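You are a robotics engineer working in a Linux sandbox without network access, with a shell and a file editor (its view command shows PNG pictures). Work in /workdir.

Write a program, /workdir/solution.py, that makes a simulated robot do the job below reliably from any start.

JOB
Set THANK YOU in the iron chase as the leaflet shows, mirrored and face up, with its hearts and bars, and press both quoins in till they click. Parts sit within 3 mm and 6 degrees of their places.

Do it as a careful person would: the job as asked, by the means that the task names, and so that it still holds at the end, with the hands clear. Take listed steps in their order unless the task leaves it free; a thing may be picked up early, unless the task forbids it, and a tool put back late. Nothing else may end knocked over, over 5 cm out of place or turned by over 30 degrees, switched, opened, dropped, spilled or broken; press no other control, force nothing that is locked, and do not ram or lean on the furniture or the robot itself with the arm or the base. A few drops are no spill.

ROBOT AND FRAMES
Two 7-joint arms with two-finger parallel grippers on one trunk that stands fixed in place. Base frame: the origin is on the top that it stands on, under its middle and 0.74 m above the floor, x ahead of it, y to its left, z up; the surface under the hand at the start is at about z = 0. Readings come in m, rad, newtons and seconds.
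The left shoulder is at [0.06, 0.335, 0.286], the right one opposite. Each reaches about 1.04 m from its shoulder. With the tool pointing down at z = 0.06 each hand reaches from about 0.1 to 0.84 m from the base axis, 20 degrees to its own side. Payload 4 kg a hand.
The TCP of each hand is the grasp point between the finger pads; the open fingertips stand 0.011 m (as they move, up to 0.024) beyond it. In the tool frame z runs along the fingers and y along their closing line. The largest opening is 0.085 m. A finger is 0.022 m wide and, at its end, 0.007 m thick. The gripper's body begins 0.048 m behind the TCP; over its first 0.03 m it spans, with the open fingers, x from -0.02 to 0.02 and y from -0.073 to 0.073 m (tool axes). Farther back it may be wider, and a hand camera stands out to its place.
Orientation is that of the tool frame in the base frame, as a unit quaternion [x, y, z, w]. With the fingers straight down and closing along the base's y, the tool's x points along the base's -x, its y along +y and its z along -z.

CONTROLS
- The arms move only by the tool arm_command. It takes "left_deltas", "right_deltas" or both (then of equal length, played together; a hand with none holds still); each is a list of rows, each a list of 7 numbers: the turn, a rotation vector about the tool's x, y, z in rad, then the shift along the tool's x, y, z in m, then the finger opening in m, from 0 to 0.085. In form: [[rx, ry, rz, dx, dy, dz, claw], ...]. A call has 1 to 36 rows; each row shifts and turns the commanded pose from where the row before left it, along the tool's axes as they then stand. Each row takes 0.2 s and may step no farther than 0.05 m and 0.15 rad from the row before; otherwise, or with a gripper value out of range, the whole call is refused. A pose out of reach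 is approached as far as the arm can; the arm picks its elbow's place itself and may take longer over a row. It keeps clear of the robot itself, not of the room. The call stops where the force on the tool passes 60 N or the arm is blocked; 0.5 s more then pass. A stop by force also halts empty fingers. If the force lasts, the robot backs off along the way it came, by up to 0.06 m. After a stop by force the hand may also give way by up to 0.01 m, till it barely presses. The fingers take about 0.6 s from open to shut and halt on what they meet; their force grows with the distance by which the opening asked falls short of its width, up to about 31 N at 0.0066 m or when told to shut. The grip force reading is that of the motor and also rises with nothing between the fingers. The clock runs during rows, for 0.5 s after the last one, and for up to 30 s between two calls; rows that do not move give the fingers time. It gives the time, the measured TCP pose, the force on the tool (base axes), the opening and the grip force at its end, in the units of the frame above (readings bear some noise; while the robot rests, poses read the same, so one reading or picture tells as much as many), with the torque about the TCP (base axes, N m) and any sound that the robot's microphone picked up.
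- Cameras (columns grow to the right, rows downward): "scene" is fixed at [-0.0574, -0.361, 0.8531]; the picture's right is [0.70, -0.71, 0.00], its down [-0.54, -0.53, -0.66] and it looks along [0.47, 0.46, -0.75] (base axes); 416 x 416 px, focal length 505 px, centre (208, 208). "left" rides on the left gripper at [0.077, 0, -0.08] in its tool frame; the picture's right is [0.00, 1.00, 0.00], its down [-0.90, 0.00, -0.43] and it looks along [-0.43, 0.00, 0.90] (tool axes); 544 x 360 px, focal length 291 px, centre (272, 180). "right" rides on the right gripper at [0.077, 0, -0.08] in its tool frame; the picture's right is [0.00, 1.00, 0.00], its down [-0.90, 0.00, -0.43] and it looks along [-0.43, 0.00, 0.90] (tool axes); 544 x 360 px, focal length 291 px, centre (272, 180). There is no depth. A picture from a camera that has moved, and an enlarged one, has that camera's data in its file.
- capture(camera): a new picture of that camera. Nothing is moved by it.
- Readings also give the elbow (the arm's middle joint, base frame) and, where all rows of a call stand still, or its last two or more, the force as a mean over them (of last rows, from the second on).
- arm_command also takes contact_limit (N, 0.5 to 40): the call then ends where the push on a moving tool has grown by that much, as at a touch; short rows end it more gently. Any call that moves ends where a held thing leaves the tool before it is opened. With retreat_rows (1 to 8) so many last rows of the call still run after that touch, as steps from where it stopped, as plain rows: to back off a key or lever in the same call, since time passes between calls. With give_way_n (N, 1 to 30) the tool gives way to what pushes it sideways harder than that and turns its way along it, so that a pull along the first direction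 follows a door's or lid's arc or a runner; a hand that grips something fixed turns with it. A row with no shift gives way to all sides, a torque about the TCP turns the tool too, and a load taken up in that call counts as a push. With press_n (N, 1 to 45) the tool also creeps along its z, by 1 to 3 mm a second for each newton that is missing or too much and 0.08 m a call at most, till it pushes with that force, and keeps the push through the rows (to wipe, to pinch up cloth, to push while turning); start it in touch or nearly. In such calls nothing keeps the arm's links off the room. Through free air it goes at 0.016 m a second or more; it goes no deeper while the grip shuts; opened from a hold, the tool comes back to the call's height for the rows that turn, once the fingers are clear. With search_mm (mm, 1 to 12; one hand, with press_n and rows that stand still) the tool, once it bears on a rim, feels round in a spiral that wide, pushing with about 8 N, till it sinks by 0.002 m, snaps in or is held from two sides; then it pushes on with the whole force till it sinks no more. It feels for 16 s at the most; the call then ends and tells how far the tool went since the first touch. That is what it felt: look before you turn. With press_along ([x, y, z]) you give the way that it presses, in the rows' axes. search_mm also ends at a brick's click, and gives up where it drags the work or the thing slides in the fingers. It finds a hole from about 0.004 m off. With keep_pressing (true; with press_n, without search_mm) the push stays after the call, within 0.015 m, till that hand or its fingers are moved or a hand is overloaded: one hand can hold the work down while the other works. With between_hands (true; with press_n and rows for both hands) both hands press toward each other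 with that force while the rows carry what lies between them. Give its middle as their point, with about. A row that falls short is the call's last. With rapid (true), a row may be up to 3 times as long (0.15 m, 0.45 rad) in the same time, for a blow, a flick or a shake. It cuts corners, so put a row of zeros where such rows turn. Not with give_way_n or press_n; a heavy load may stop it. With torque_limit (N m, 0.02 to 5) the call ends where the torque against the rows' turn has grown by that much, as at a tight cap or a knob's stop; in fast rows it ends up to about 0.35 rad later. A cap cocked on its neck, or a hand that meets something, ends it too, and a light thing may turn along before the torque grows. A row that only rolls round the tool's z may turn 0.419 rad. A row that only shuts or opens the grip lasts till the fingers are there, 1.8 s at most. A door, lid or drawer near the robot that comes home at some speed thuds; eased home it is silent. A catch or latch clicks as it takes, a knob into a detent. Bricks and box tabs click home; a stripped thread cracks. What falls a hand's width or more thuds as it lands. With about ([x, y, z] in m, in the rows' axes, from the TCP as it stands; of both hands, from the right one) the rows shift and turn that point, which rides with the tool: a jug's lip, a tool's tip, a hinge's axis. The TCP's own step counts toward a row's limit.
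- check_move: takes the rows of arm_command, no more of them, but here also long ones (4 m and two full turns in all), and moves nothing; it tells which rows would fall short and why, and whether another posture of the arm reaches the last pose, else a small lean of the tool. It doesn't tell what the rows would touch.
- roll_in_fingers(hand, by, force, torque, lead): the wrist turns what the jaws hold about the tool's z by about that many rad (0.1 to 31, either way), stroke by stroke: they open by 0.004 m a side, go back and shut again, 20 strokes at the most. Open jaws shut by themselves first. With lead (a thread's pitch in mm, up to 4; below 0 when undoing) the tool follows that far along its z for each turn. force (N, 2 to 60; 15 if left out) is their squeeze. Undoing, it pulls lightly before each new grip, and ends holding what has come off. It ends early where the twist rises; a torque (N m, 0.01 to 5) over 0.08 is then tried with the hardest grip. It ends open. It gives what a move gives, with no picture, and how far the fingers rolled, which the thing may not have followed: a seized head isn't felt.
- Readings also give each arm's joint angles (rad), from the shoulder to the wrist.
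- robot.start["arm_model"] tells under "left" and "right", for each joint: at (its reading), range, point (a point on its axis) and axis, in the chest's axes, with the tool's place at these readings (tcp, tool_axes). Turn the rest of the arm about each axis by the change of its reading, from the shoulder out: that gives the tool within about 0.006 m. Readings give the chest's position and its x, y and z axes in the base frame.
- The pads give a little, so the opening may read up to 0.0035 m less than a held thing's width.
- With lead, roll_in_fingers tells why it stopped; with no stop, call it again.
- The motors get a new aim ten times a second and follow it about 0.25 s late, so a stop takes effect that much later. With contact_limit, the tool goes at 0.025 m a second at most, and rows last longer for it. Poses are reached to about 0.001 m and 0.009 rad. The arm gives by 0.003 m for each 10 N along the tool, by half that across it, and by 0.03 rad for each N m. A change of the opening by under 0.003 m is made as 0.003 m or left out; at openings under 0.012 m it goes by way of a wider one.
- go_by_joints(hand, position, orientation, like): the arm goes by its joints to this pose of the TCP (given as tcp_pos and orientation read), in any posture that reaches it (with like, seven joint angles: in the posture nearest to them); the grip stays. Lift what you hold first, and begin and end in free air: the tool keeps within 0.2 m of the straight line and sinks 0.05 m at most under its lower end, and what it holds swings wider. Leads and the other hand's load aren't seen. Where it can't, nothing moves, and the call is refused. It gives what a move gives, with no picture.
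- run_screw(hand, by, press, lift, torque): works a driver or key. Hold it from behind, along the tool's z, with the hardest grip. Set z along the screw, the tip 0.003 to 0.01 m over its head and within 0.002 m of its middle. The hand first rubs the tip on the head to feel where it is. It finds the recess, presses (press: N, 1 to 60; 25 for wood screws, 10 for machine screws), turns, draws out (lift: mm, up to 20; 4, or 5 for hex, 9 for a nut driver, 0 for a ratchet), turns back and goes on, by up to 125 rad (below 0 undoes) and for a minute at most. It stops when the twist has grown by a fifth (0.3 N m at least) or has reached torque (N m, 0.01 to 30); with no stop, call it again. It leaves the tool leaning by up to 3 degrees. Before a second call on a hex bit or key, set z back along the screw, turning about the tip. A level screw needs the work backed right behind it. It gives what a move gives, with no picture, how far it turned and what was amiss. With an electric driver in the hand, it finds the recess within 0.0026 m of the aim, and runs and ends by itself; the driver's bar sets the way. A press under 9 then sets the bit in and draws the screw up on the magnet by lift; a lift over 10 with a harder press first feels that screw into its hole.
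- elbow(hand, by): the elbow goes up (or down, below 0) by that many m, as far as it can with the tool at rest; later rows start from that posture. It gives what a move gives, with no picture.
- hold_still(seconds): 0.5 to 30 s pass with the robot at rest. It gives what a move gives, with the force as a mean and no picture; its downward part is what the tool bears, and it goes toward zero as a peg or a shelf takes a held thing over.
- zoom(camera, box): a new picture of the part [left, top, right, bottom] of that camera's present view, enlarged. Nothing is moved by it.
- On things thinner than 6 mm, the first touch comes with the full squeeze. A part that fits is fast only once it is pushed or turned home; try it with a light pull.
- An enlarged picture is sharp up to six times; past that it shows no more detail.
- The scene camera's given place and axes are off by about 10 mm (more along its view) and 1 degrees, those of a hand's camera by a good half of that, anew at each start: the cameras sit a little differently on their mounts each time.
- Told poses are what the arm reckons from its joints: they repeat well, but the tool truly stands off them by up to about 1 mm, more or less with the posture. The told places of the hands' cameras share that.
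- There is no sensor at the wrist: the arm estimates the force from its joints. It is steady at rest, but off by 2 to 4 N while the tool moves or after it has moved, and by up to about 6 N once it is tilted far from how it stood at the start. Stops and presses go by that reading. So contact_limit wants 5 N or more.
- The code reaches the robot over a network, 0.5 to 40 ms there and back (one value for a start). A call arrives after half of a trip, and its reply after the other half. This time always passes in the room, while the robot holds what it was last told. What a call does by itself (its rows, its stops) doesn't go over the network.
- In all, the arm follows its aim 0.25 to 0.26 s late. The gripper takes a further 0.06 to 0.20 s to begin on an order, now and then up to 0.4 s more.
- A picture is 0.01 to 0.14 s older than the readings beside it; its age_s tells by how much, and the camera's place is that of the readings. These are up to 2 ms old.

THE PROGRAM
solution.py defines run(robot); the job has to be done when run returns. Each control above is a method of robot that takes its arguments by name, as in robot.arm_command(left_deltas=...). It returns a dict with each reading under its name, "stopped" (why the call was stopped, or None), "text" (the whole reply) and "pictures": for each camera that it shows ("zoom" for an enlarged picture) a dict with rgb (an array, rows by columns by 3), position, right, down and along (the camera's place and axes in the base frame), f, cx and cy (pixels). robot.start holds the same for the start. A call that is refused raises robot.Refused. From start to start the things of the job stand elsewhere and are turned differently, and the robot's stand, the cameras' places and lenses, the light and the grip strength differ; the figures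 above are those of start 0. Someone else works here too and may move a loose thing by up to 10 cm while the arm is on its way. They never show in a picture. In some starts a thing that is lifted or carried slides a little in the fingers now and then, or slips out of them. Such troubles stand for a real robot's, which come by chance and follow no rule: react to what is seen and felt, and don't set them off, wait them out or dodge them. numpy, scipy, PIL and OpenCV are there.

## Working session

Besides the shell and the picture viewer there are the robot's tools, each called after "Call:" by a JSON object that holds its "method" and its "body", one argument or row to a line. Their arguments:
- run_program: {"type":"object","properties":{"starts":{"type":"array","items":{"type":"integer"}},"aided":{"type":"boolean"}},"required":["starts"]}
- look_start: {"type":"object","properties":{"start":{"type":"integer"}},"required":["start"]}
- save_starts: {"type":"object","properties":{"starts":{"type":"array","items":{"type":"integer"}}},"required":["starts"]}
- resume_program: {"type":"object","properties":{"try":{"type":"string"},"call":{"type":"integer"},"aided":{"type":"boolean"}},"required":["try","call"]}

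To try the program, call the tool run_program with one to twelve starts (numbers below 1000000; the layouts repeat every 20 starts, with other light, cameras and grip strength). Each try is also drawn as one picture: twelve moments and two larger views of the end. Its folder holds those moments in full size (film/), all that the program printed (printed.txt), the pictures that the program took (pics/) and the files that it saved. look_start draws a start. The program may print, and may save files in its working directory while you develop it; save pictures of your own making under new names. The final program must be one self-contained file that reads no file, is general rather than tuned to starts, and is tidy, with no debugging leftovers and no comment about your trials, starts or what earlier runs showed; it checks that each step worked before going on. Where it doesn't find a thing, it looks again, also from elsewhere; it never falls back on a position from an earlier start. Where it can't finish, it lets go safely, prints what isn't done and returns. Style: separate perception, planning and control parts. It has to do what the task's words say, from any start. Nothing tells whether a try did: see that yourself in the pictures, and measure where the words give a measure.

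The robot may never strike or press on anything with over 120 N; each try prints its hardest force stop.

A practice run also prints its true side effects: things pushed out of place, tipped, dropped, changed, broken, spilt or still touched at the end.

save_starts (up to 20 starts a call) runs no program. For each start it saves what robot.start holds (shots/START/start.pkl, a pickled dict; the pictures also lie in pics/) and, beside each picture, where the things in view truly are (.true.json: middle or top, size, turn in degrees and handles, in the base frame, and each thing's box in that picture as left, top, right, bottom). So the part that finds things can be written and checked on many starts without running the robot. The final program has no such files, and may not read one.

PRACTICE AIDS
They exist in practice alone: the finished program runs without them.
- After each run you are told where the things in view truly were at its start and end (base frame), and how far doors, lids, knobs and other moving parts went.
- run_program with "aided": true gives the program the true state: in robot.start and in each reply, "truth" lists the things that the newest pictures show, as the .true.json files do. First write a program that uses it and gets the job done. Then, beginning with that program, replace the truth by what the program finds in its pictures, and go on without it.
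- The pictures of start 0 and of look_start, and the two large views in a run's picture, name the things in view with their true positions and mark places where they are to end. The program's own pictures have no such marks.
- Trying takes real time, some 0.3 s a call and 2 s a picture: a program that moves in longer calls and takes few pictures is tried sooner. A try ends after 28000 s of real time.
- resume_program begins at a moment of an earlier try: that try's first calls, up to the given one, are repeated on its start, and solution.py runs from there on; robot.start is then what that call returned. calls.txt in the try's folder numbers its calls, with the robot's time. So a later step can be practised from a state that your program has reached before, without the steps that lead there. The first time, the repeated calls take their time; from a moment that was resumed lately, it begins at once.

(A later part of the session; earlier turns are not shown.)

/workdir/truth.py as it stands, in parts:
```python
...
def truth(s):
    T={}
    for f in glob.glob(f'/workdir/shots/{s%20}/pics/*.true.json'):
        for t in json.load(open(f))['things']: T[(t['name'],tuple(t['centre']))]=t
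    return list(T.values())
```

View /workdir/v/a.png

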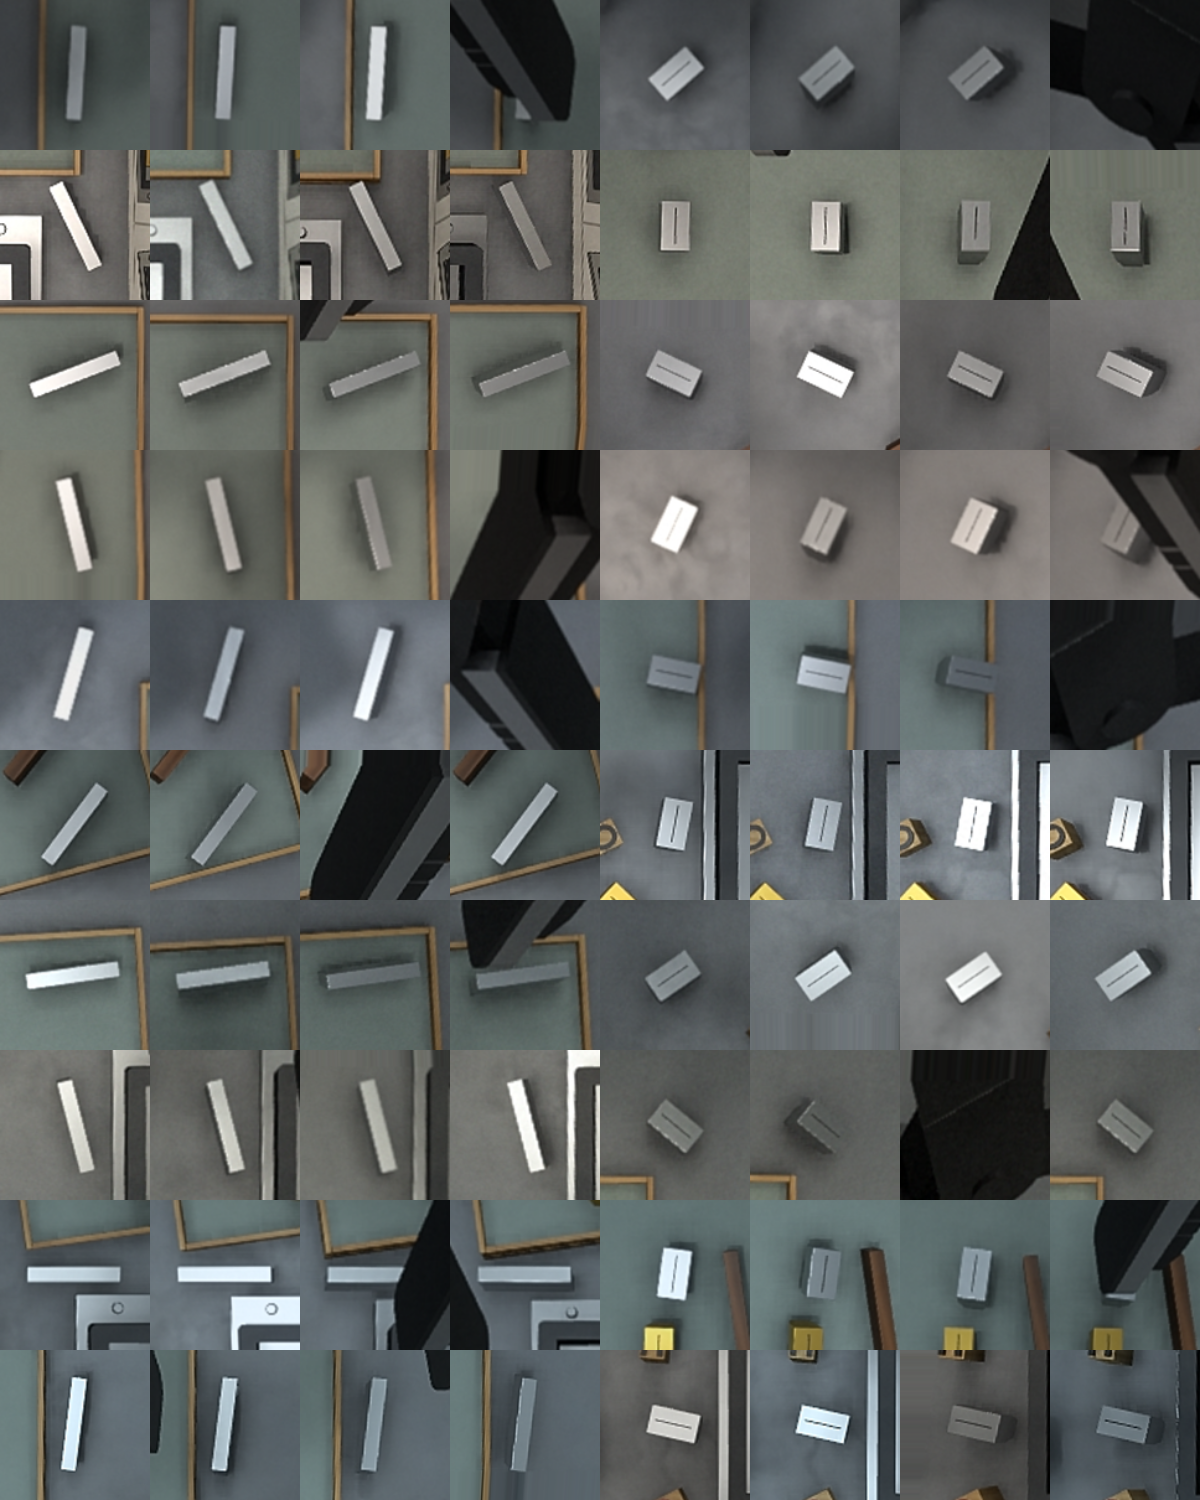

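```bash
cd /workdir; ls -la . src runs | head -80; cat src/a_head.py src/b_model.py
```

```text
.:
total 116
drwxr-xr-x  8 agent agent  4096 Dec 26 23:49 .
drwxr-xr-x 22 root  root   4096 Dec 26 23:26 ..
-rw-r--r--  1 agent agent  2032 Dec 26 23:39 base.py
-rw-r--r--  1 agent agent   264 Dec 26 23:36 cal_left.npy
-rw-r--r--  1 agent agent   264 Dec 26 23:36 cal_right.npy
-rw-r--r--  1 agent agent   870 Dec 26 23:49 data.py
-rw-r--r--  1 agent agent  3415 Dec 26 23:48 ex1.py
-rw-r--r--  1 agent agent  3414 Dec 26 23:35 fitcal.py
-rw-r--r--  1 agent agent  1032 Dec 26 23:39 grid.py
-rw-r--r--  1 agent agent  1261 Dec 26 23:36 leaf.py
-rw-r--r--  1 agent agent 13112 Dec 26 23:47 lib.py
-rw-r--r--  1 agent agent   673 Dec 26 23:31 mont.py
drwxr-xr-x  2 agent agent  4096 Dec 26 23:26 pics
drwxr-xr-x 18 agent agent  4096 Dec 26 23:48 runs
drwxr-xr-x 22 agent agent  4096 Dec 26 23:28 shots
-rw-r--r--  1 agent agent 16527 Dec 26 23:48 solution.py
drwxr-xr-x  2 agent agent  4096 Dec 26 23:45 src
drwxr-xr-x  3 agent agent  4096 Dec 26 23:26 start0
-rw-r--r--  1 agent agent   980 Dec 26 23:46 t1.py
-rw-r--r--  1 agent agent   230 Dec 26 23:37 truth.py
drwxr-xr-x  2 agent agent  4096 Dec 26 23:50 v

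runs:
total 72
drwxr-xr-x 18 agent agent 4096 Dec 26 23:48 .
drwxr-xr-x  8 agent agent 4096 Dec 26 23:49 ..
drwxr-xr-x  4 agent agent 4096 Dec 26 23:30 002_start11
drwxr-xr-x  4 agent agent 4096 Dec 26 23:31 003_start11
drwxr-xr-x  4 agent agent 4096 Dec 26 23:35 004_start11
drwxr-xr-x  4 agent agent 4096 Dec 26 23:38 005_start11
drwxr-xr-x  4 agent agent 4096 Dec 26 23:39 006_start11
drwxr-xr-x  4 agent agent 4096 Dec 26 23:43 007_start1
drwxr-xr-x  4 agent agent 4096 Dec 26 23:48 008_start0
drwxr-xr-x  4 agent agent 4096 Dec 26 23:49 008_start1
drwxr-xr-x  4 agent agent 4096 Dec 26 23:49 008_start2
drwxr-xr-x  4 agent agent 4096 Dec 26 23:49 008_start3
drwxr-xr-x  4 agent agent 4096 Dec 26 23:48 008_start4
drwxr-xr-x  4 agent agent 4096 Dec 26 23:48 008_start5
drwxr-xr-x  4 agent agent 4096 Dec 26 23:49 008_start6
drwxr-xr-x  4 agent agent 4096 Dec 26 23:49 008_start7
drwxr-xr-x  4 agent agent 4096 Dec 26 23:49 008_start8
drwxr-xr-x  4 agent agent 4096 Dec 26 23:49 008_start9

src:
total 28
drwxr-xr-x 2 agent agent  4096 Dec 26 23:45 .
drwxr-xr-x 8 agent agent  4096 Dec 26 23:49 ..
-rw-r--r-- 1 agent agent  1600 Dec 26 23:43 a_head.py
-rw-r--r-- 1 agent agent   307 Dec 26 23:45 b_model.py
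-rw-r--r-- 1 agent agent 11205 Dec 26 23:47 c_vision.py
"""Sets THANK YOU, mirrored, in the iron chase and locks it with both quoins."""
from dataclasses import dataclass, field, replace

import cv2
import numpy as np
from scipy import ndimage
from scipy.optimize import least_squares
from scipy.spatial.transform import Rotation

MM = 0.001
UP = np.array([0.0, 0.0, 1.0])


def wrap(angle, period=2 * np.pi):
    return (angle + period / 2) % period - period / 2


def turn(rotvec):
    return Rotation.from_rotvec(rotvec).as_matrix()


def rotvec_of(matrix):
    return Rotation.from_matrix(matrix).as_rotvec()


def spin(yaw):
    c, s = np.cos(yaw), np.sin(yaw)
    return np.array([[c, -s, 0.0], [s, c, 0.0], [0.0, 0.0, 1.0]])


def unit(vectors):
    return vectors / np.maximum(np.linalg.norm(vectors, axis=-1, keepdims=True), 1e-12)


@dataclass(frozen=True)
class Pose:
    """A place and a set of axes (the columns of R) in the base frame."""
    p: np.ndarray
    R: np.ndarray

    def out(self, local):
        return np.asarray(local) @ self.R.T + self.p

    def into(self, points):
        return (np.asarray(points) - self.p) @ self.R

    def __matmul__(self, other):
        return Pose(self.out(other.p), self.R @ other.R)

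    def inverse(self):
        return Pose(-self.p @ self.R, self.R.T)

    def shifted(self, by):
        return Pose(self.p + by, self.R)

    def at_height(self, z):
        return Pose(np.array([self.p[0], self.p[1], z]), self.R)

    @property
    def yaw(self):
        return float(np.arctan2(self.R[1, 0], self.R[0, 0]))


def level(x, y, z, yaw):
    return Pose(np.array([x, y, z], float), spin(yaw))


# ================================================================ what is known of the things

FLOOR = 8 * MM                                    # the chase's bed above the table
CHASE_INSIDE = np.array([99.9, 138.5]) * MM       # from near to far, from right to left
WALL, WALL_HEIGHT = 15 * MM, 12 * MM
```

```bash
cd /workdir; cat src/c_vision.py; cat ex1.py; cat data.py; cat mont.py truth.py
```

```text
# ================================================================ perception: pictures and edges

class Camera:
    """What has been learnt about a hand's camera: how it truly sits, and its colour cast."""

    def __init__(self):
        self.mount = Pose(np.zeros(3), np.eye(3))
        self.white = np.ones(3, np.float32)


class View:
    """One picture with the geometry to go between its pixels and the base frame."""

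    def __init__(self, picture, camera):
        u, _, vt = np.linalg.svd(np.array([picture["right"], picture["down"], picture["along"]]).T)
        self.told = Pose(np.array(picture["position"], float), u @ vt)
        self.camera, self.raw = camera, picture["rgb"]
        self.f, self.centre = picture["f"], np.array([picture["cx"], picture["cy"]])
        self.size = np.array(self.raw.shape[1::-1])

    @property
    def pose(self):
        return self.told @ self.camera.mount

    def colours(self, blur=0.7):
        return cv2.GaussianBlur(self.raw.astype(np.float32) / self.camera.white, (0, 0), blur)

    def project(self, points, pose=None):
        local = (pose or self.pose).into(points)
        return local[..., :2] / np.maximum(local[..., 2:], MM) * self.f + self.centre

    def pixel_size(self, points):
        return np.maximum(self.pose.into(points)[..., 2], MM) / self.f

    def inside(self, pixels, margin=2):
        return np.all((pixels > margin) & (pixels < self.size - margin), axis=-1)

    def plan(self, image, frame, half, cell):
        """The image laid flat on the frame's x-y plane (x along columns, y along rows), and where it is valid."""
        nx, ny = (int(round(h / cell)) for h in half)
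        grid = np.zeros((2 * ny + 1, 2 * nx + 1, 3))
        grid[..., 0], grid[..., 1] = np.meshgrid(np.arange(-nx, nx + 1), np.arange(-ny, ny + 1))
        pixels = self.project(frame.out(grid * cell))
        return sample(image, pixels), self.inside(pixels)


def sample(image, pixels):
    at = np.clip(pixels - 0.5, -1e4, 1e4).astype(np.float32)
    return cv2.remap(image, at[..., 0], at[..., 1], cv2.INTER_CUBIC, borderMode=cv2.BORDER_REPLICATE)


def neutral_colour(views):
    """The colour that the grey table takes in these views, scaled to a mean of one."""
    pixels = np.vstack([v.raw[:v.size[1] * 2 // 3:4, ::4].reshape(-1, 3) for v in views]) + 1.0
    pixels = pixels[pixels.mean(1) > np.percentile(pixels.mean(1), 20)]
    return np.median(pixels / pixels.mean(1, keepdims=True), axis=0).astype(np.float32)


@dataclass(frozen=True)
class Prism:
    """Upright walls on closed outlines, whose inside lies to their left. A dark one shows only as a silhouette."""
    outlines: tuple
    foot: float
    top: float
    dark: bool = False
    spacing: float = 2 * MM

    def edges(self, eye):
        """Points on the edges seen from the eye, with the edges' directions and outward normals."""
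        points, along = [], []
        for outline in self.outlines:
            for a, b in zip(outline, np.roll(outline, -1, axis=0)):
                count = max(int(np.linalg.norm(b - a) / self.spacing) - 1, 1)
                points += [a + (b - a) * (k + 1) / (count + 1) for k in range(count)]
                along += [unit(b - a)] * count
        points, along = np.c_[points, np.full(len(points), self.top)], np.c_[along, np.zeros(len(along))]
        outward = np.cross(along, UP)
        facing = np.sum((eye - points) * outward, axis=1) > 0
        feet = points - UP * (self.top - self.foot)
        if self.dark:
            return np.where(facing[:, None], feet, points), along, outward
        return points, along, outward


def rectangle(length, width):
    return np.array([[1, 1], [-1, 1], [-1, -1], [1, -1]]) * [length / 2, width / 2]


@dataclass
class Trace:
    """Model points and the edges found for them in one view."""
    view: View
    points: np.ndarray
    pixels: np.ndarray
    normals: np.ndarray
    strength: np.ndarray
    pixel_size: np.ndarray
    prism: np.ndarray

    def errors(self, pose, eye=None):
        """How far the points lie off their edges, in mm."""
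        off = self.view.project(pose.out(self.points), eye) - self.pixels
        return np.sum(off * self.normals, axis=1) * self.pixel_size / MM

    @property
    def weights(self):
        return np.clip(self.strength / 4.0, 0, 1)


def trace_edges(view, image, prisms, pose, reach):
    """Seeks each model edge in the image, within reach (m) of where the pose puts it."""
    edges = [prism.edges(pose.into(view.pose.p)) for prism in prisms]
    which = np.concatenate([np.full(len(e[0]), i) for i, e in enumerate(edges)])
    points, along, outward = (np.vstack(part) for part in zip(*edges))
    pixels = view.project(pose.out(points))
    normals = unit(view.project(pose.out(points + MM * along)) - pixels)[:, ::-1] * [1, -1]
    normals *= np.sign(np.sum((view.project(pose.out(points + MM * outward)) - pixels) * normals, axis=1))[:, None]
    pixel_size = view.pixel_size(pose.out(points))
    span = float(np.clip(reach / np.median(pixel_size), 1.6, 40))
    steps = np.linspace(-span, span, 2 * int(2 * span) + 3)
    stride = steps[1] - steps[0]
    slope = np.gradient(sample(image, pixels[:, None] + normals[:, None] * steps[:, None]), stride, axis=1)
    dark = np.array([prism.dark for prism in prisms])[which]
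    slope = np.where(dark[:, None], slope[..., :2].mean(2), np.sqrt(np.mean(slope ** 2, axis=2)))
    best = np.clip(np.argmax(slope * np.exp(-0.7 * (steps / span) ** 2), axis=1), 1, len(steps) - 2)
    before, peak, after = (slope[np.arange(len(best)), best + k] for k in (-1, 0, 1))
    nudge = (before - after) / np.minimum(2 * (before - 2 * peak + after), -1e-6)
    found = (np.abs(nudge) < 1.5) & view.inside(pixels, 2 + span)
    offset = steps[best] + stride * np.clip(nudge, -1.5, 1.5)
    return Trace(view, points, pixels + normals * offset[:, None], normals, peak * found, pixel_size, which)


def nudged(pose, change):
    """The pose shifted by change[0, 1, 3] (mm) and turned about the vertical by change[2] (0.02 rad)."""
    rise = change[3] if len(change) > 3 else 0.0
    return Pose(pose.p + MM * np.array([change[0], change[1], rise]), spin(0.02 * change[2]) @ pose.R)


def fit_edges(views, prisms, pose, reaches=(2.5, 1.5, 0.8, 0.6), free_height=False):
    """Moves the pose till the model's edges lie on those of the views; gives it and the last traces."""
    images = [view.colours() for view in views]
    for reach in reaches:
        traces = [trace_edges(v, im, prisms, pose, reach * MM) for v, im in zip(views, images)]

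        def errors(change):
            return np.concatenate([t.errors(nudged(pose, change)) * t.weights for t in traces] + [0.02 * change])
        change = least_squares(errors, np.zeros(4 if free_height else 3), loss="cauchy", f_scale=0.3 * reach,
                               xtol=1e-3, ftol=1e-4).x
        pose = nudged(pose, change)
    return pose, traces


def support(traces, pose, prism=None):
    """The share of the model's points (of one prism, or all) that lie on a clear edge."""
    hits = [((np.abs(t.errors(pose)) < 0.35 + 0.3 * t.pixel_size / MM) * t.weights)[(t.prism == prism) | (prism is None)]
            for t in traces]
    return float(np.concatenate(hits).mean())


# ================================================================ perception: the chase and the cameras' mounts

CHASE_FRAME = Prism((rectangle(*(CHASE_INSIDE + 2 * WALL)), rectangle(*CHASE_INSIDE)[::-1]), 0.0, WALL_HEIGHT,
                    dark=True, spacing=7 * MM)


def box_means(image, size, cell):
    """For every pixel, the image's mean over a box of this size (m) round it."""
    return cv2.blur(image, tuple(2 * int(s / cell / 2) + 1 for s in size))


def at_offset(image, offset, cell):
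    """For every pixel, the image's value this far (m) from it."""
    return np.roll(image, [-int(round(o / cell)) for o in offset], axis=(1, 0))


def chase_scores(view, frame, half, cell):
    """For each place in the frame's plane: how much darker a chase's walls are there than what borders them."""
    flat, valid = view.plan(np.log(view.colours().mean(2) + 8), frame, half, cell)
    scores = np.zeros_like(flat)
    for axis in (0, 1):
        order = slice(None, None, 1 - 2 * axis)
        means = box_means(flat, (7 * MM, 25 * MM)[order], cell)
        for side in (-1, 1):
            for run in np.array([-0.38, 0.0, 0.38]) * CHASE_INSIDE[1 - axis]:
                wall, inner, outer = (at_offset(means, (side * (CHASE_INSIDE[axis] / 2 + off), run)[order], cell)
                                      for off in (WALL / 2, -9 * MM, WALL + 8 * MM))
                contrast = np.minimum(inner, outer + 0.2) - wall
                seen = at_offset(valid, (side * (CHASE_INSIDE[axis] / 2 + WALL), run)[order], cell)
                scores += np.sign(contrast) * np.sqrt(np.abs(contrast)) * seen
    return scores


def match_chase(view, around, half, yaws, cell=2 * MM):
    """The best place for the chase in one view, within half (m) of a pose."""
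    best, found = -np.inf, around
    for yaw in yaws:
        frame = level(*around.p[:2], FLOOR + WALL_HEIGHT, around.yaw + yaw)
        scores = chase_scores(view, frame, (half + 0.1, half + 0.1), cell)
        rim = int(0.1 / cell)
        scores = cv2.GaussianBlur(scores, (0, 0), 1.5)[rim:-rim, rim:-rim]
        row, column = np.unravel_index(scores.argmax(), scores.shape)
        if scores.max() > best:
            place = frame.out(np.r_[(np.array([column, row]) - len(scores) // 2) * cell, 0])
            best, found = scores.max(), level(*place[:2], FLOOR, frame.yaw)
    return found


def find_chase(view):
    """The chase as this one view shows it, its x pointing away from the robot; or None."""
    ahead = view.pose.p + view.pose.R[:, 2] * view.pose.p[2]
    rough = match_chase(view, level(*ahead[:2], FLOOR, 0.0), 0.3, np.radians(np.arange(-48, 49, 6)), 3 * MM)
    pose, traces = fit_edges([view], [CHASE_FRAME], rough, (7, 5, 3, 1.5, 1), free_height=True)
    return pose.at_height(FLOOR) if support(traces, pose) > 0.7 and abs(pose.p[2] - FLOOR) < 0.025 else None


def calibrate(camera, views, chase):
    """Finds the camera's mount and the chase together, from views of it from several sides. Gives the chase."""
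    traces = []
    for view in views:
        rough = match_chase(view, chase, 0.03, [0.0])
        pose, (trace,) = fit_edges([view], [CHASE_FRAME], rough, (6, 4, 2.5, 1.5), free_height=True)
        if support([trace], pose) > 0.4:
            traces.append(trace)
    if len(traces) < 4:
        return None
    for reach in (1.5, 0.8, None):
        def moved(change):
            return camera.mount @ Pose(MM * change[:3], turn(0.005 * change[3:6])), nudged(chase, change[6:])

        def errors(change):
            mount, pose = moved(change)
            return np.concatenate([t.errors(pose, t.view.told @ mount) * t.weights for t in traces])
        camera.mount, chase = moved(least_squares(errors, np.zeros(9), loss="soft_l1", f_scale=0.3).x)
        if reach:
            traces = [trace_edges(v, v.colours(), [CHASE_FRAME], chase, reach * MM) for v in views]
    return chase if support(traces, chase) > 0.5 else None
import pickle
DOWN=np.diag([-1.,1,-1]);WRIST=0.31
CAMERA=np.array([0.077,0,-0.08])
def tool_axes(yaw,pitch=0.): return spin(yaw)@DOWN@turn([0,pitch,0])
def split(R):
    z=-R[:,2];ax=np.cross(UP,z);lean=unit(ax)*np.arctan2(np.linalg.norm(ax),z[2])
    F=turn(-lean)@R@DOWN
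    return lean,np.arctan2(F[1,0],F[0,0])
class Arm:
    def __init__(s,robot,side):
        s.robot,s.side=robot,side;s.base=np.array(robot.start['arm_model'][side]['point'][0][:2]);s.read(robot.start);s.aim=s.pose;s.opening=0.085
    def read(s,r):
        s.r=r;s.pose=Pose(np.array(r[s.side+'_tcp_pos']),Rotation.from_quat(r[s.side+'_orientation']).as_matrix());s.q=r[s.side+'_joint angles']
    def bearing(s,pose):
        d=pose.out([0,0,-WRIST])[:2]-s.base;return np.arctan2(d[1],d[0])
    def twist(s,pose): return wrap(split(pose.R)[1]-s.bearing(pose)-np.pi)
    def go(s,goal,step=0.04):
        l0,y0=split(s.aim.R);l1,y1=split(goal.R)
        wrist=s.q[6]*(-1 if s.side=='left' else 1)
        t0=wrist+wrap(s.twist(s.aim)-wrist)
        dy=s.twist(goal)-t0+s.bearing(goal)-s.bearing(s.aim)
        n=int(max(np.linalg.norm(goal.p-s.aim.p)/step,np.hypot(dy,np.linalg.norm(l1-l0))/0.135))+1
        rows=[];a=s.aim
        for k in np.arange(1,n+1)/n:
            b=Pose(s.aim.p+k*(goal.p-s.aim.p),turn(l0+k*(l1-l0))@spin(y0+k*dy)@DOWN)
            rows.append([*rotvec_of(a.R.T@b.R),*a.into(b.p),s.opening]);a=b
        rows+=[[0]*6+[s.opening]]*2
        for i in range(0,len(rows),36):
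            s.read(s.robot.arm_command(**{s.side+'_deltas':np.array(rows[i:i+36]).tolist()}))
        s.aim=goal
        if np.linalg.norm(s.pose.p-goal.p)>0.003 or s.r['stopped']:
            print('SHORT',s.side,goal.p,s.pose.p,s.r['stopped'],s.q);s.aim=s.pose

ALONG=unit(np.array([-0.43,0,0.9]))
def sight(P,dist,yaw,pitch,slide=(0,0,0)):
    R=tool_axes(yaw,pitch);return Pose(np.array(P)+slide-R@(ALONG*dist+CAMERA),R)
def run(robot):
    L=Arm(robot,'left');R=Arm(robot,'right');D=dict(survey=[],tiles=[],cal=[],truth={});chase=None
    def cap(A,box=None):
        r=robot.capture(camera=A.side) if box is None else robot.zoom(camera=A.side,box=box)
        for t in r.get('truth',[]): D['truth'][(t['name'],tuple(t['centre']))]=t
        return r['pictures'][A.side if box is None else 'zoom']
    for A,sg in((L,1),(R,-1)):
        A.go(A.aim.at_height(0.33));A.go(Pose(np.array([0.36,sg*0.42,0.33]),tool_axes(sg*np.pi/2)))
    for A,sg in((R,-1),(L,1)):
        cam=Camera()
        for x,y in[(0.44,0.46),(0.22,0.5),(0.24,0.27),(0.2,0.05),(0.44,0.02),(0.44,0.22)]:
            A.go(Pose(np.array([x,sg*y,0.3]),tool_axes(sg*np.pi/2,0.3)))
            pic=cap(A);D['survey'].append((A.side,pic,A.q))
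            if chase is None and y<0.3: chase=find_chase(View(pic,cam))
            for box in([0,20,272,200],[272,20,544,200],[136,170,408,350]): D['tiles'].append((A.side,cap(A,box)))
        V=[]
        for yaw,pitch,dist in[(1.57,-0.1,0.25),(1.57,0.45,0.27),(3.14,0.3,0.27),(4.4,0.1,0.25),(1.0,0.2,0.25)]:
            A.go(sight(chase.p,dist,sg*yaw,pitch,spin(sg*yaw)@[0.02,0,0]));pic=cap(A);D['cal'].append((A.side,pic));V.append(View(pic,cam))
        c=calibrate(cam,V,chase)
        A.go(A.aim.at_height(0.3));A.go(Pose(np.array([0.36,sg*0.42,0.33]),tool_axes(sg*np.pi/2)))
        q=A.q;A.read(robot.elbow(hand=A.side,by=0.2));D[A.side]=(c and (c.p,c.yaw),q,A.q,A.pose.p-A.aim.p)
    pickle.dump(D,open('data.pkl','wb'))
from lib import *
import pickle,glob,os
def load(s):
    D=pickle.load(open(sorted(glob.glob(f'/workdir/runs/*_start{s}/data.pkl'))[-1],'rb'))
    C={h:Camera() for h in('left','right')};ch={}
    cf=f'/workdir/v/cal{s}.pkl'
    S=[View(p,C[h]) for h,p,q in D['survey']];T=[View(p,C[h]) for h,p in D['tiles']];K=[View(p,C[h]) for h,p in D['cal']]
    for h in C: C[h].white=neutral_colour([v for v in S if v.camera is C[h]])
    if os.path.exists(cf):
        m,ch=pickle.load(open(cf,'rb'))
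        for h in C: C[h].mount=m[h]
    else:
        for h in C:
            V=[v for v in K if v.camera is C[h]]+[v for v in S if v.camera is C[h] and find_chase(v)]
            ch[h]=calibrate(C[h],V,level(*D[h][0][0],D[h][0][1]))
        pickle.dump(({h:C[h].mount for h in C},ch),open(cf,'wb'))
    return dict(S=S,T=T,K=K,C=C,chase=ch,truth=list(D['truth'].values()),D=D)
import sys,cv2,numpy as np
def mont(files,out,cols=2,scale=1.0,rot=False):
    im=[cv2.imread(f) if isinstance(f,str) else f for f in files]
    if rot: im=[a[::-1,::-1] for a in im]
    h=max(a.shape[0] for a in im);w=max(a.shape[1] for a in im)
    im=[np.pad(a,((0,h-a.shape[0]),(0,w-a.shape[1]),(0,0))) for a in im]
    while len(im)%cols: im.append(im[0]*0)
    a=np.vstack([np.hstack(im[i:i+cols]) for i in range(0,len(im),cols)])
    if scale!=1: a=cv2.resize(a,None,fx=scale,fy=scale,interpolation=cv2.INTER_CUBIC if scale>1 else cv2.INTER_AREA)
    cv2.imwrite(out,a)
if __name__=='__main__':
    mont(sys.argv[4:],sys.argv[1],int(sys.argv[2]),float(sys.argv[3]))
import json,glob,numpy as np
def truth(s):
    T={}
    for f in glob.glob(f'/workdir/shots/{s%20}/pics/*.true.json'):
        for t in json.load(open(f))['things']: T[(t['name'],tuple(t['centre']))]=t
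    return list(T.values())
```

```bash
cd /workdir; ls start0/pics runs/00[2-7]*/ v; python -c "
from truth import *
for s in (11,0):
  for t in truth(s): print(t)
"
```

```text
runs/002_start11/:
calls.txt
film
film.png
pics
printed.txt
solution.py

runs/003_start11/:
calls.txt
film
film.png
pics
printed.txt
solution.py

runs/004_start11/:
cal11.pkl
calls.txt
film
film.png
pics
printed.txt
solution.py

runs/005_start11/:
calls.txt
film
film.png
pics
printed.txt
solution.py

runs/006_start11/:
calls.txt
film
film.png
h0.pkl
h1.pkl
h2.pkl
h3.pkl
h4.pkl
h5.pkl
h6.pkl
pics
printed.txt
solution.py

runs/007_start1/:
calls.txt
film
film.png
pics
printed.txt
solution.py
survey.pkl

start0/pics:
000_left.json
000_left.png
000_right.json
000_right.png
000_scene.json
000_scene.png

v:
a.png
b.png
c.png
cal0.pkl
cal1.pkl
cal2.pkl
cal3.pkl
cal4.pkl
cal5.pkl
cal6.pkl
cal7.pkl
cal8.pkl
cal9.pkl
scene0.png
scene1.png
scene2.png
scene3.png
{'name': 'letter k block', 'centre': [0.447, 0.093, 0.017], 'size': [0.02, 0.025, 0.023], 'yaw': 29.0, 'tilt': 0, 'foot_top_z': [0.005, 0.028], 'box': [211, 104, 236, 127]}
{'name': 'letter n block', 'centre': [0.204, 0.079, 0.012], 'size': [0.021, 0.025, 0.023], 'yaw': -109.0, 'tilt': 0, 'foot_top_z': [0.0, 0.023]}
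{'name': 'letter a block', 'centre': [0.131, -0.018, 0.012], 'size': [0.022, 0.025, 0.023], 'yaw': -5.0, 'tilt': 0, 'foot_top_z': [0.0, 0.023]}
{'name': 'letter h block', 'centre': [0.203, 0.33, 0.012], 'size': [0.02, 0.025, 0.023], 'yaw': -108.0, 'tilt': 0, 'foot_top_z': [0.0, 0.023]}
{'name': 'letter t block', 'centre': [0.504, 0.32, 0.012], 'size': [0.018, 0.025, 0.023], 'yaw': -27.0, 'tilt': 0, 'foot_top_z': [0.0, 0.023], 'box': [363, 142, 388, 164]}
{'name': 'heart block', 'centre': [0.088, 0.073, 0.012], 'size': [0.018, 0.025, 0.023], 'yaw': 23.0, 'tilt': 0, 'foot_top_z': [0.0, 0.023]}
{'name': 'letter u block', 'centre': [0.233, -0.075, 0.012], 'size': [0.02, 0.025, 0.023], 'yaw': 43.0, 'tilt': 0, 'foot_top_z': [0.0, 0.023]}
{'name': 'letter o block', 'centre': [0.335, 0.099, 0.017], 'size': [0.022, 0.025, 0.023], 'yaw': -171.0, 'tilt': 0, 'foot_top_z': [0.005, 0.028], 'box': [209, 13, 235, 38]}
{'name': 'letter y block', 'centre': [0.313, 0.037, 0.017], 'size': [0.022, 0.025, 0.023], 'yaw': -120.0, 'tilt': 0, 'foot_top_z': [0.005, 0.028], 'box': [156, 0, 185, 21]}
{'name': 'heart block', 'centre': [0.269, 0.144, 0.017], 'size': [0.018, 0.025, 0.023], 'yaw': -20.0, 'tilt': 0, 'foot_top_z': [0.005, 0.028]}
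{'name': 'long bar', 'centre': [0.159, -0.237, 0.008], 'size': [0.101, 0.012, 0.015], 'yaw': 149.0, 'tilt': 0, 'foot_top_z': [0.0, 0.015]}
{'name': 'long bar', 'centre': [0.247, -0.341, 0.013], 'size': [0.101, 0.012, 0.015], 'yaw': -83.0, 'tilt': 0, 'foot_top_z': [0.005, 0.02]}
{'name': 'side bar', 'centre': [0.514, -0.412, 0.008], 'size': [0.075, 0.012, 0.015], 'yaw': -69.0, 'tilt': 0, 'foot_top_z': [0.0, 0.015]}
{'name': 'short steel quoin', 'centre': [0.136, -0.456, 0.01], 'size': [0.023, 0.04, 0.02], 'yaw': -17.0, 'tilt': 0, 'foot_top_z': [0.0, 0.02]}
{'name': 'long brass quoin', 'centre': [0.221, -0.16, 0.01], 'size': [0.056, 0.023, 0.02], 'yaw': 155.0, 'tilt': 0, 'foot_top_z': [0.0, 0.02]}
{'name': 'type forme leaflet', 'centre': [0.599, -0.111, 0.133], 'size': [0.42, 0.193, 0.265], 'yaw': -89.0, 'tilt': 0, 'foot_top_z': [0.0, 0.265], 'box': [0, 148, 237, 360]}
{'name': 'letter k block', 'centre': [0.455, 0.075, 0.012], 'size': [0.02, 0.025, 0.023], 'yaw': -35.0, 'tilt': 0, 'foot_top_z': [0.0, 0.023], 'box': [169, 120, 195, 145]}
{'name': 'letter n block', 'centre': [0.318, 0.433, 0.012], 'size': [0.021, 0.025, 0.023], 'yaw': 124.0, 'tilt': 0, 'foot_top_z': [0.0, 0.023], 'box': [446, 6, 479, 37]}
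{'name': 'letter a block', 'centre': [0.446, -0.037, 0.012], 'size': [0.022, 0.025, 0.023], 'yaw': 50.0, 'tilt': 0, 'foot_top_z': [0.0, 0.023], 'box': [85, 112, 115, 139]}
{'name': 'letter h block', 'centre': [0.351, 0.126, 0.017], 'size': [0.02, 0.025, 0.023], 'yaw': 91.0, 'tilt': 0, 'foot_top_z': [0.005, 0.028], 'box': [199, 41, 221, 64]}
{'name': 'letter t block', 'centre': [0.47, 0.215, 0.012], 'size': [0.018, 0.025, 0.023], 'yaw': 147.0, 'tilt': 0, 'foot_top_z': [0.0, 0.023], 'box': [270, 131, 292, 154]}
{'name': 'heart block', 'centre': [0.183, 0.274, 0.012], 'size': [0.018, 0.025, 0.023], 'yaw': -122.0, 'tilt': 0, 'foot_top_z': [0.0, 0.023]}
{'name': 'letter u block', 'centre': [0.454, 0.018, 0.012], 'size': [0.02, 0.025, 0.023], 'yaw': -24.0, 'tilt': 0, 'foot_top_z': [0.0, 0.023], 'box': [128, 120, 154, 144]}
{'name': 'letter o block', 'centre': [0.205, -0.084, 0.012], 'size': [0.022, 0.025, 0.023], 'yaw': -106.0, 'tilt': 0, 'foot_top_z': [0.0, 0.023]}
{'name': 'letter y block', 'centre': [0.112, 0.167, 0.012], 'size': [0.022, 0.025, 0.023], 'yaw': 28.0, 'tilt': 0, 'foot_top_z': [0.0, 0.023]}
{'name': 'heart block', 'centre': [0.604, 0.325, 0.012], 'size': [0.018, 0.025, 0.023], 'yaw': 32.0, 'tilt': 0, 'foot_top_z': [0.0, 0.023], 'box': [337, 210, 358, 231]}
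{'name': 'long bar', 'centre': [0.413, -0.239, 0.013], 'size': [0.101, 0.012, 0.015], 'yaw': -89.0, 'tilt': 0, 'foot_top_z': [0.005, 0.02]}
{'name': 'long bar', 'centre': [0.188, 0.004, 0.008], 'size': [0.101, 0.012, 0.015], 'yaw': 69.0, 'tilt': 0, 'foot_top_z': [0.0, 0.015]}
{'name': 'long brass quoin', 'centre': [0.308, -0.193, 0.015], 'size': [0.056, 0.023, 0.02], 'yaw': -26.0, 'tilt': 0, 'foot_top_z': [0.005, 0.025]}
{'name': 'type forme leaflet', 'centre': [0.586, -0.031, 0.133], 'size': [0.42, 0.193, 0.265], 'yaw': -89.0, 'tilt': 0, 'foot_top_z': [0.0, 0.265], 'box': [0, 152, 260, 360]}
{'name': 'letter e block', 'centre': [0.406, 0.24, 0.017], 'size': [0.017, 0.025, 0.023], 'yaw': -86.0, 'tilt': 0, 'foot_top_z': [0.005, 0.028], 'box': [293, 86, 308, 109]}
{'name': 'letter r block', 'centre': [0.338, 0.267, 0.017], 'size': [0.019, 0.025, 0.023], 'yaw': -94.0, 'tilt': 0, 'foot_top_z': [0.005, 0.028], 'box': [314, 28, 336, 53]}
```

View /workdir/start0/pics/000_scene.png

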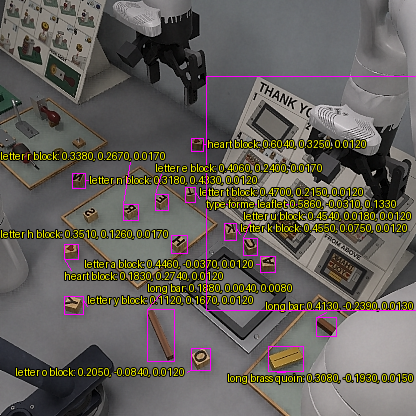

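```bash
cd /workdir; cat leaf.py; ls runs/003_start11/pics runs/004_start11/pics runs/005_start11/pics | grep png | tr '\n' ' '; python leaf.py; ls -la v
```

```text
import cv2,numpy as np
from scipy import ndimage as ndi
im=cv2.imread('runs/003_start11/pics/005_zoom.png')[::-1,::-1].copy()
G=ndi.gaussian_filter(im.astype(float).mean(2),0.6)
def line(a,b,sg,r=3):
    a=np.array(a)/1.7;b=np.array(b)/1.7;t=(b-a)/np.linalg.norm(b-a);n=np.array([-t[1],t[0]])
    P=a+(b-a)*np.linspace(.1,.9,40)[:,None];s=np.arange(-r,r,.1)
    Q=P[:,None]+n*s[None,:,None];pr=ndi.map_coordinates(G,[Q[...,1],Q[...,0]],order=3)
    i=(sg*np.gradient(pr,axis=1)).argmax(1);E=P+n*s[i][:,None]
    vx,vy,x,y=cv2.fitLine(E.astype('f'),cv2.DIST_HUBER,0,.01,.01).ravel();return np.cross([x,y,1],[x+vx,y+vy,1])
c=[(221,110),(728,100),(717,434),(236,443)]
L=[line(c[i],c[(i+1)%4],-1) for i in range(4)]
C=[np.cross(L[i-1],L[i]) for i in range(4)];C=np.array([p[:2]/p[2] for p in C]);print(C*1.7)
W,H=216,146
S=8
Hm=cv2.getPerspectiveTransform(C.astype('f'),(np.array([[0,0],[W,0],[W,H],[0,H]])*S).astype('f'))
o=cv2.warpPerspective(im,Hm,(W*S,H*S),flags=cv2.INTER_CUBIC)
o=np.clip(o*1.6,0,255).astype('u1')
for x in range(0,W,10): cv2.line(o,(x*S,0),(x*S,12),(0,0,255));cv2.putText(o,str(x),(x*S,26),0,.45,(0,0,255))
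for x in range(0,H,10): cv2.line(o,(0,x*S),(12,x*S),(0,0,255));cv2.putText(o,str(x),(14,x*S),0,.45,(0,0,255))
cv2.imwrite('v/a.png',o)
000_left.png 000_right.png 000_scene.png 004_right.png 005_zoom.png 007_right.png 008_zoom.png 010_right.png 011_zoom.png 012_zoom.png 013_zoom.png 014_zoom.png 015_zoom.png 018_right.png 019_zoom.png 021_right.png 022_zoom.png 023_zoom.png 025_right.png 026_zoom.png 027_zoom.png 000_left.png 000_right.png 000_scene.png 003_right.png 004_zoom.png 007_right.png 008_zoom.png 010_right.png 011_zoom.png 013_right.png 014_zoom.png 017_right.png 018_zoom.png 020_right.png 021_zoom.png 023_right.png 024_zoom.png 027_right.png 028_zoom.png 030_right.png 031_zoom.png 033_right.png 034_zoom.png 036_right.png 037_zoom.png 100_left.png 101_zoom.png 103_left.png 104_zoom.png 106_left.png 107_zoom.png 110_left.png 111_zoom.png 113_left.png 114_zoom.png 116_left.png 117_zoom.png 120_left.png 121_zoom.png 123_left.png 124_zoom.png 126_left.png 127_zoom.png 129_left.png 130_zoom.png 133_left.png 134_zoom.png 000_left.png 000_right.png 000_scene.png [[218.50084215 107.45607042]
 [727.41981376  99.13433501]
 [716.76387019 434.70946561]
 [234.39559074 442.45350525]]
total 15056
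drwxr-xr-x 2 agent agent    4096 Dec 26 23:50 .
drwxr-xr-x 8 agent agent    4096 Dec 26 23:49 ..
-rw-r--r-- 1 agent agent 1693299 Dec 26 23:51 a.png
-rw-r--r-- 1 agent agent 1466247 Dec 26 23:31 b.png
-rw-r--r-- 1 agent agent 1100736 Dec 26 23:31 c.png
-rw-r--r-- 1 agent agent     852 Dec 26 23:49 cal0.pkl
-rw-r--r-- 1 agent agent     852 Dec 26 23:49 cal1.pkl
-rw-r--r-- 1 agent agent     852 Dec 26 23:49 cal2.pkl
-rw-r--r-- 1 agent agent     852 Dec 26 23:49 cal3.pkl
-rw-r--r-- 1 agent agent     852 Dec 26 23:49 cal4.pkl
-rw-r--r-- 1 agent agent     852 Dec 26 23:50 cal5.pkl
-rw-r--r-- 1 agent agent     852 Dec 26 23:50 cal6.pkl
-rw-r--r-- 1 agent agent     852 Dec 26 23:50 cal7.pkl
-rw-r--r-- 1 agent agent     852 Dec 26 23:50 cal8.pkl
-rw-r--r-- 1 agent agent     852 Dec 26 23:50 cal9.pkl
-rw-r--r-- 1 agent agent 3620205 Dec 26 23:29 scene0.png
-rw-r--r-- 1 agent agent 3237186 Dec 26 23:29 scene1.png
-rw-r--r-- 1 agent agent 3131521 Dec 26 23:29 scene2.png
-rw-r--r-- 1 agent agent 1107580 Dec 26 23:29 scene3.png
```

```bash
cd /workdir; python -c "
from mont import *
import cv2
a=cv2.imread('v/a.png');a=cv2.resize(a,None,fx=.55,fy=.55,interpolation=cv2.INTER_AREA);cv2.imwrite('v/b.png',a)"
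```

```text
(no output)
```

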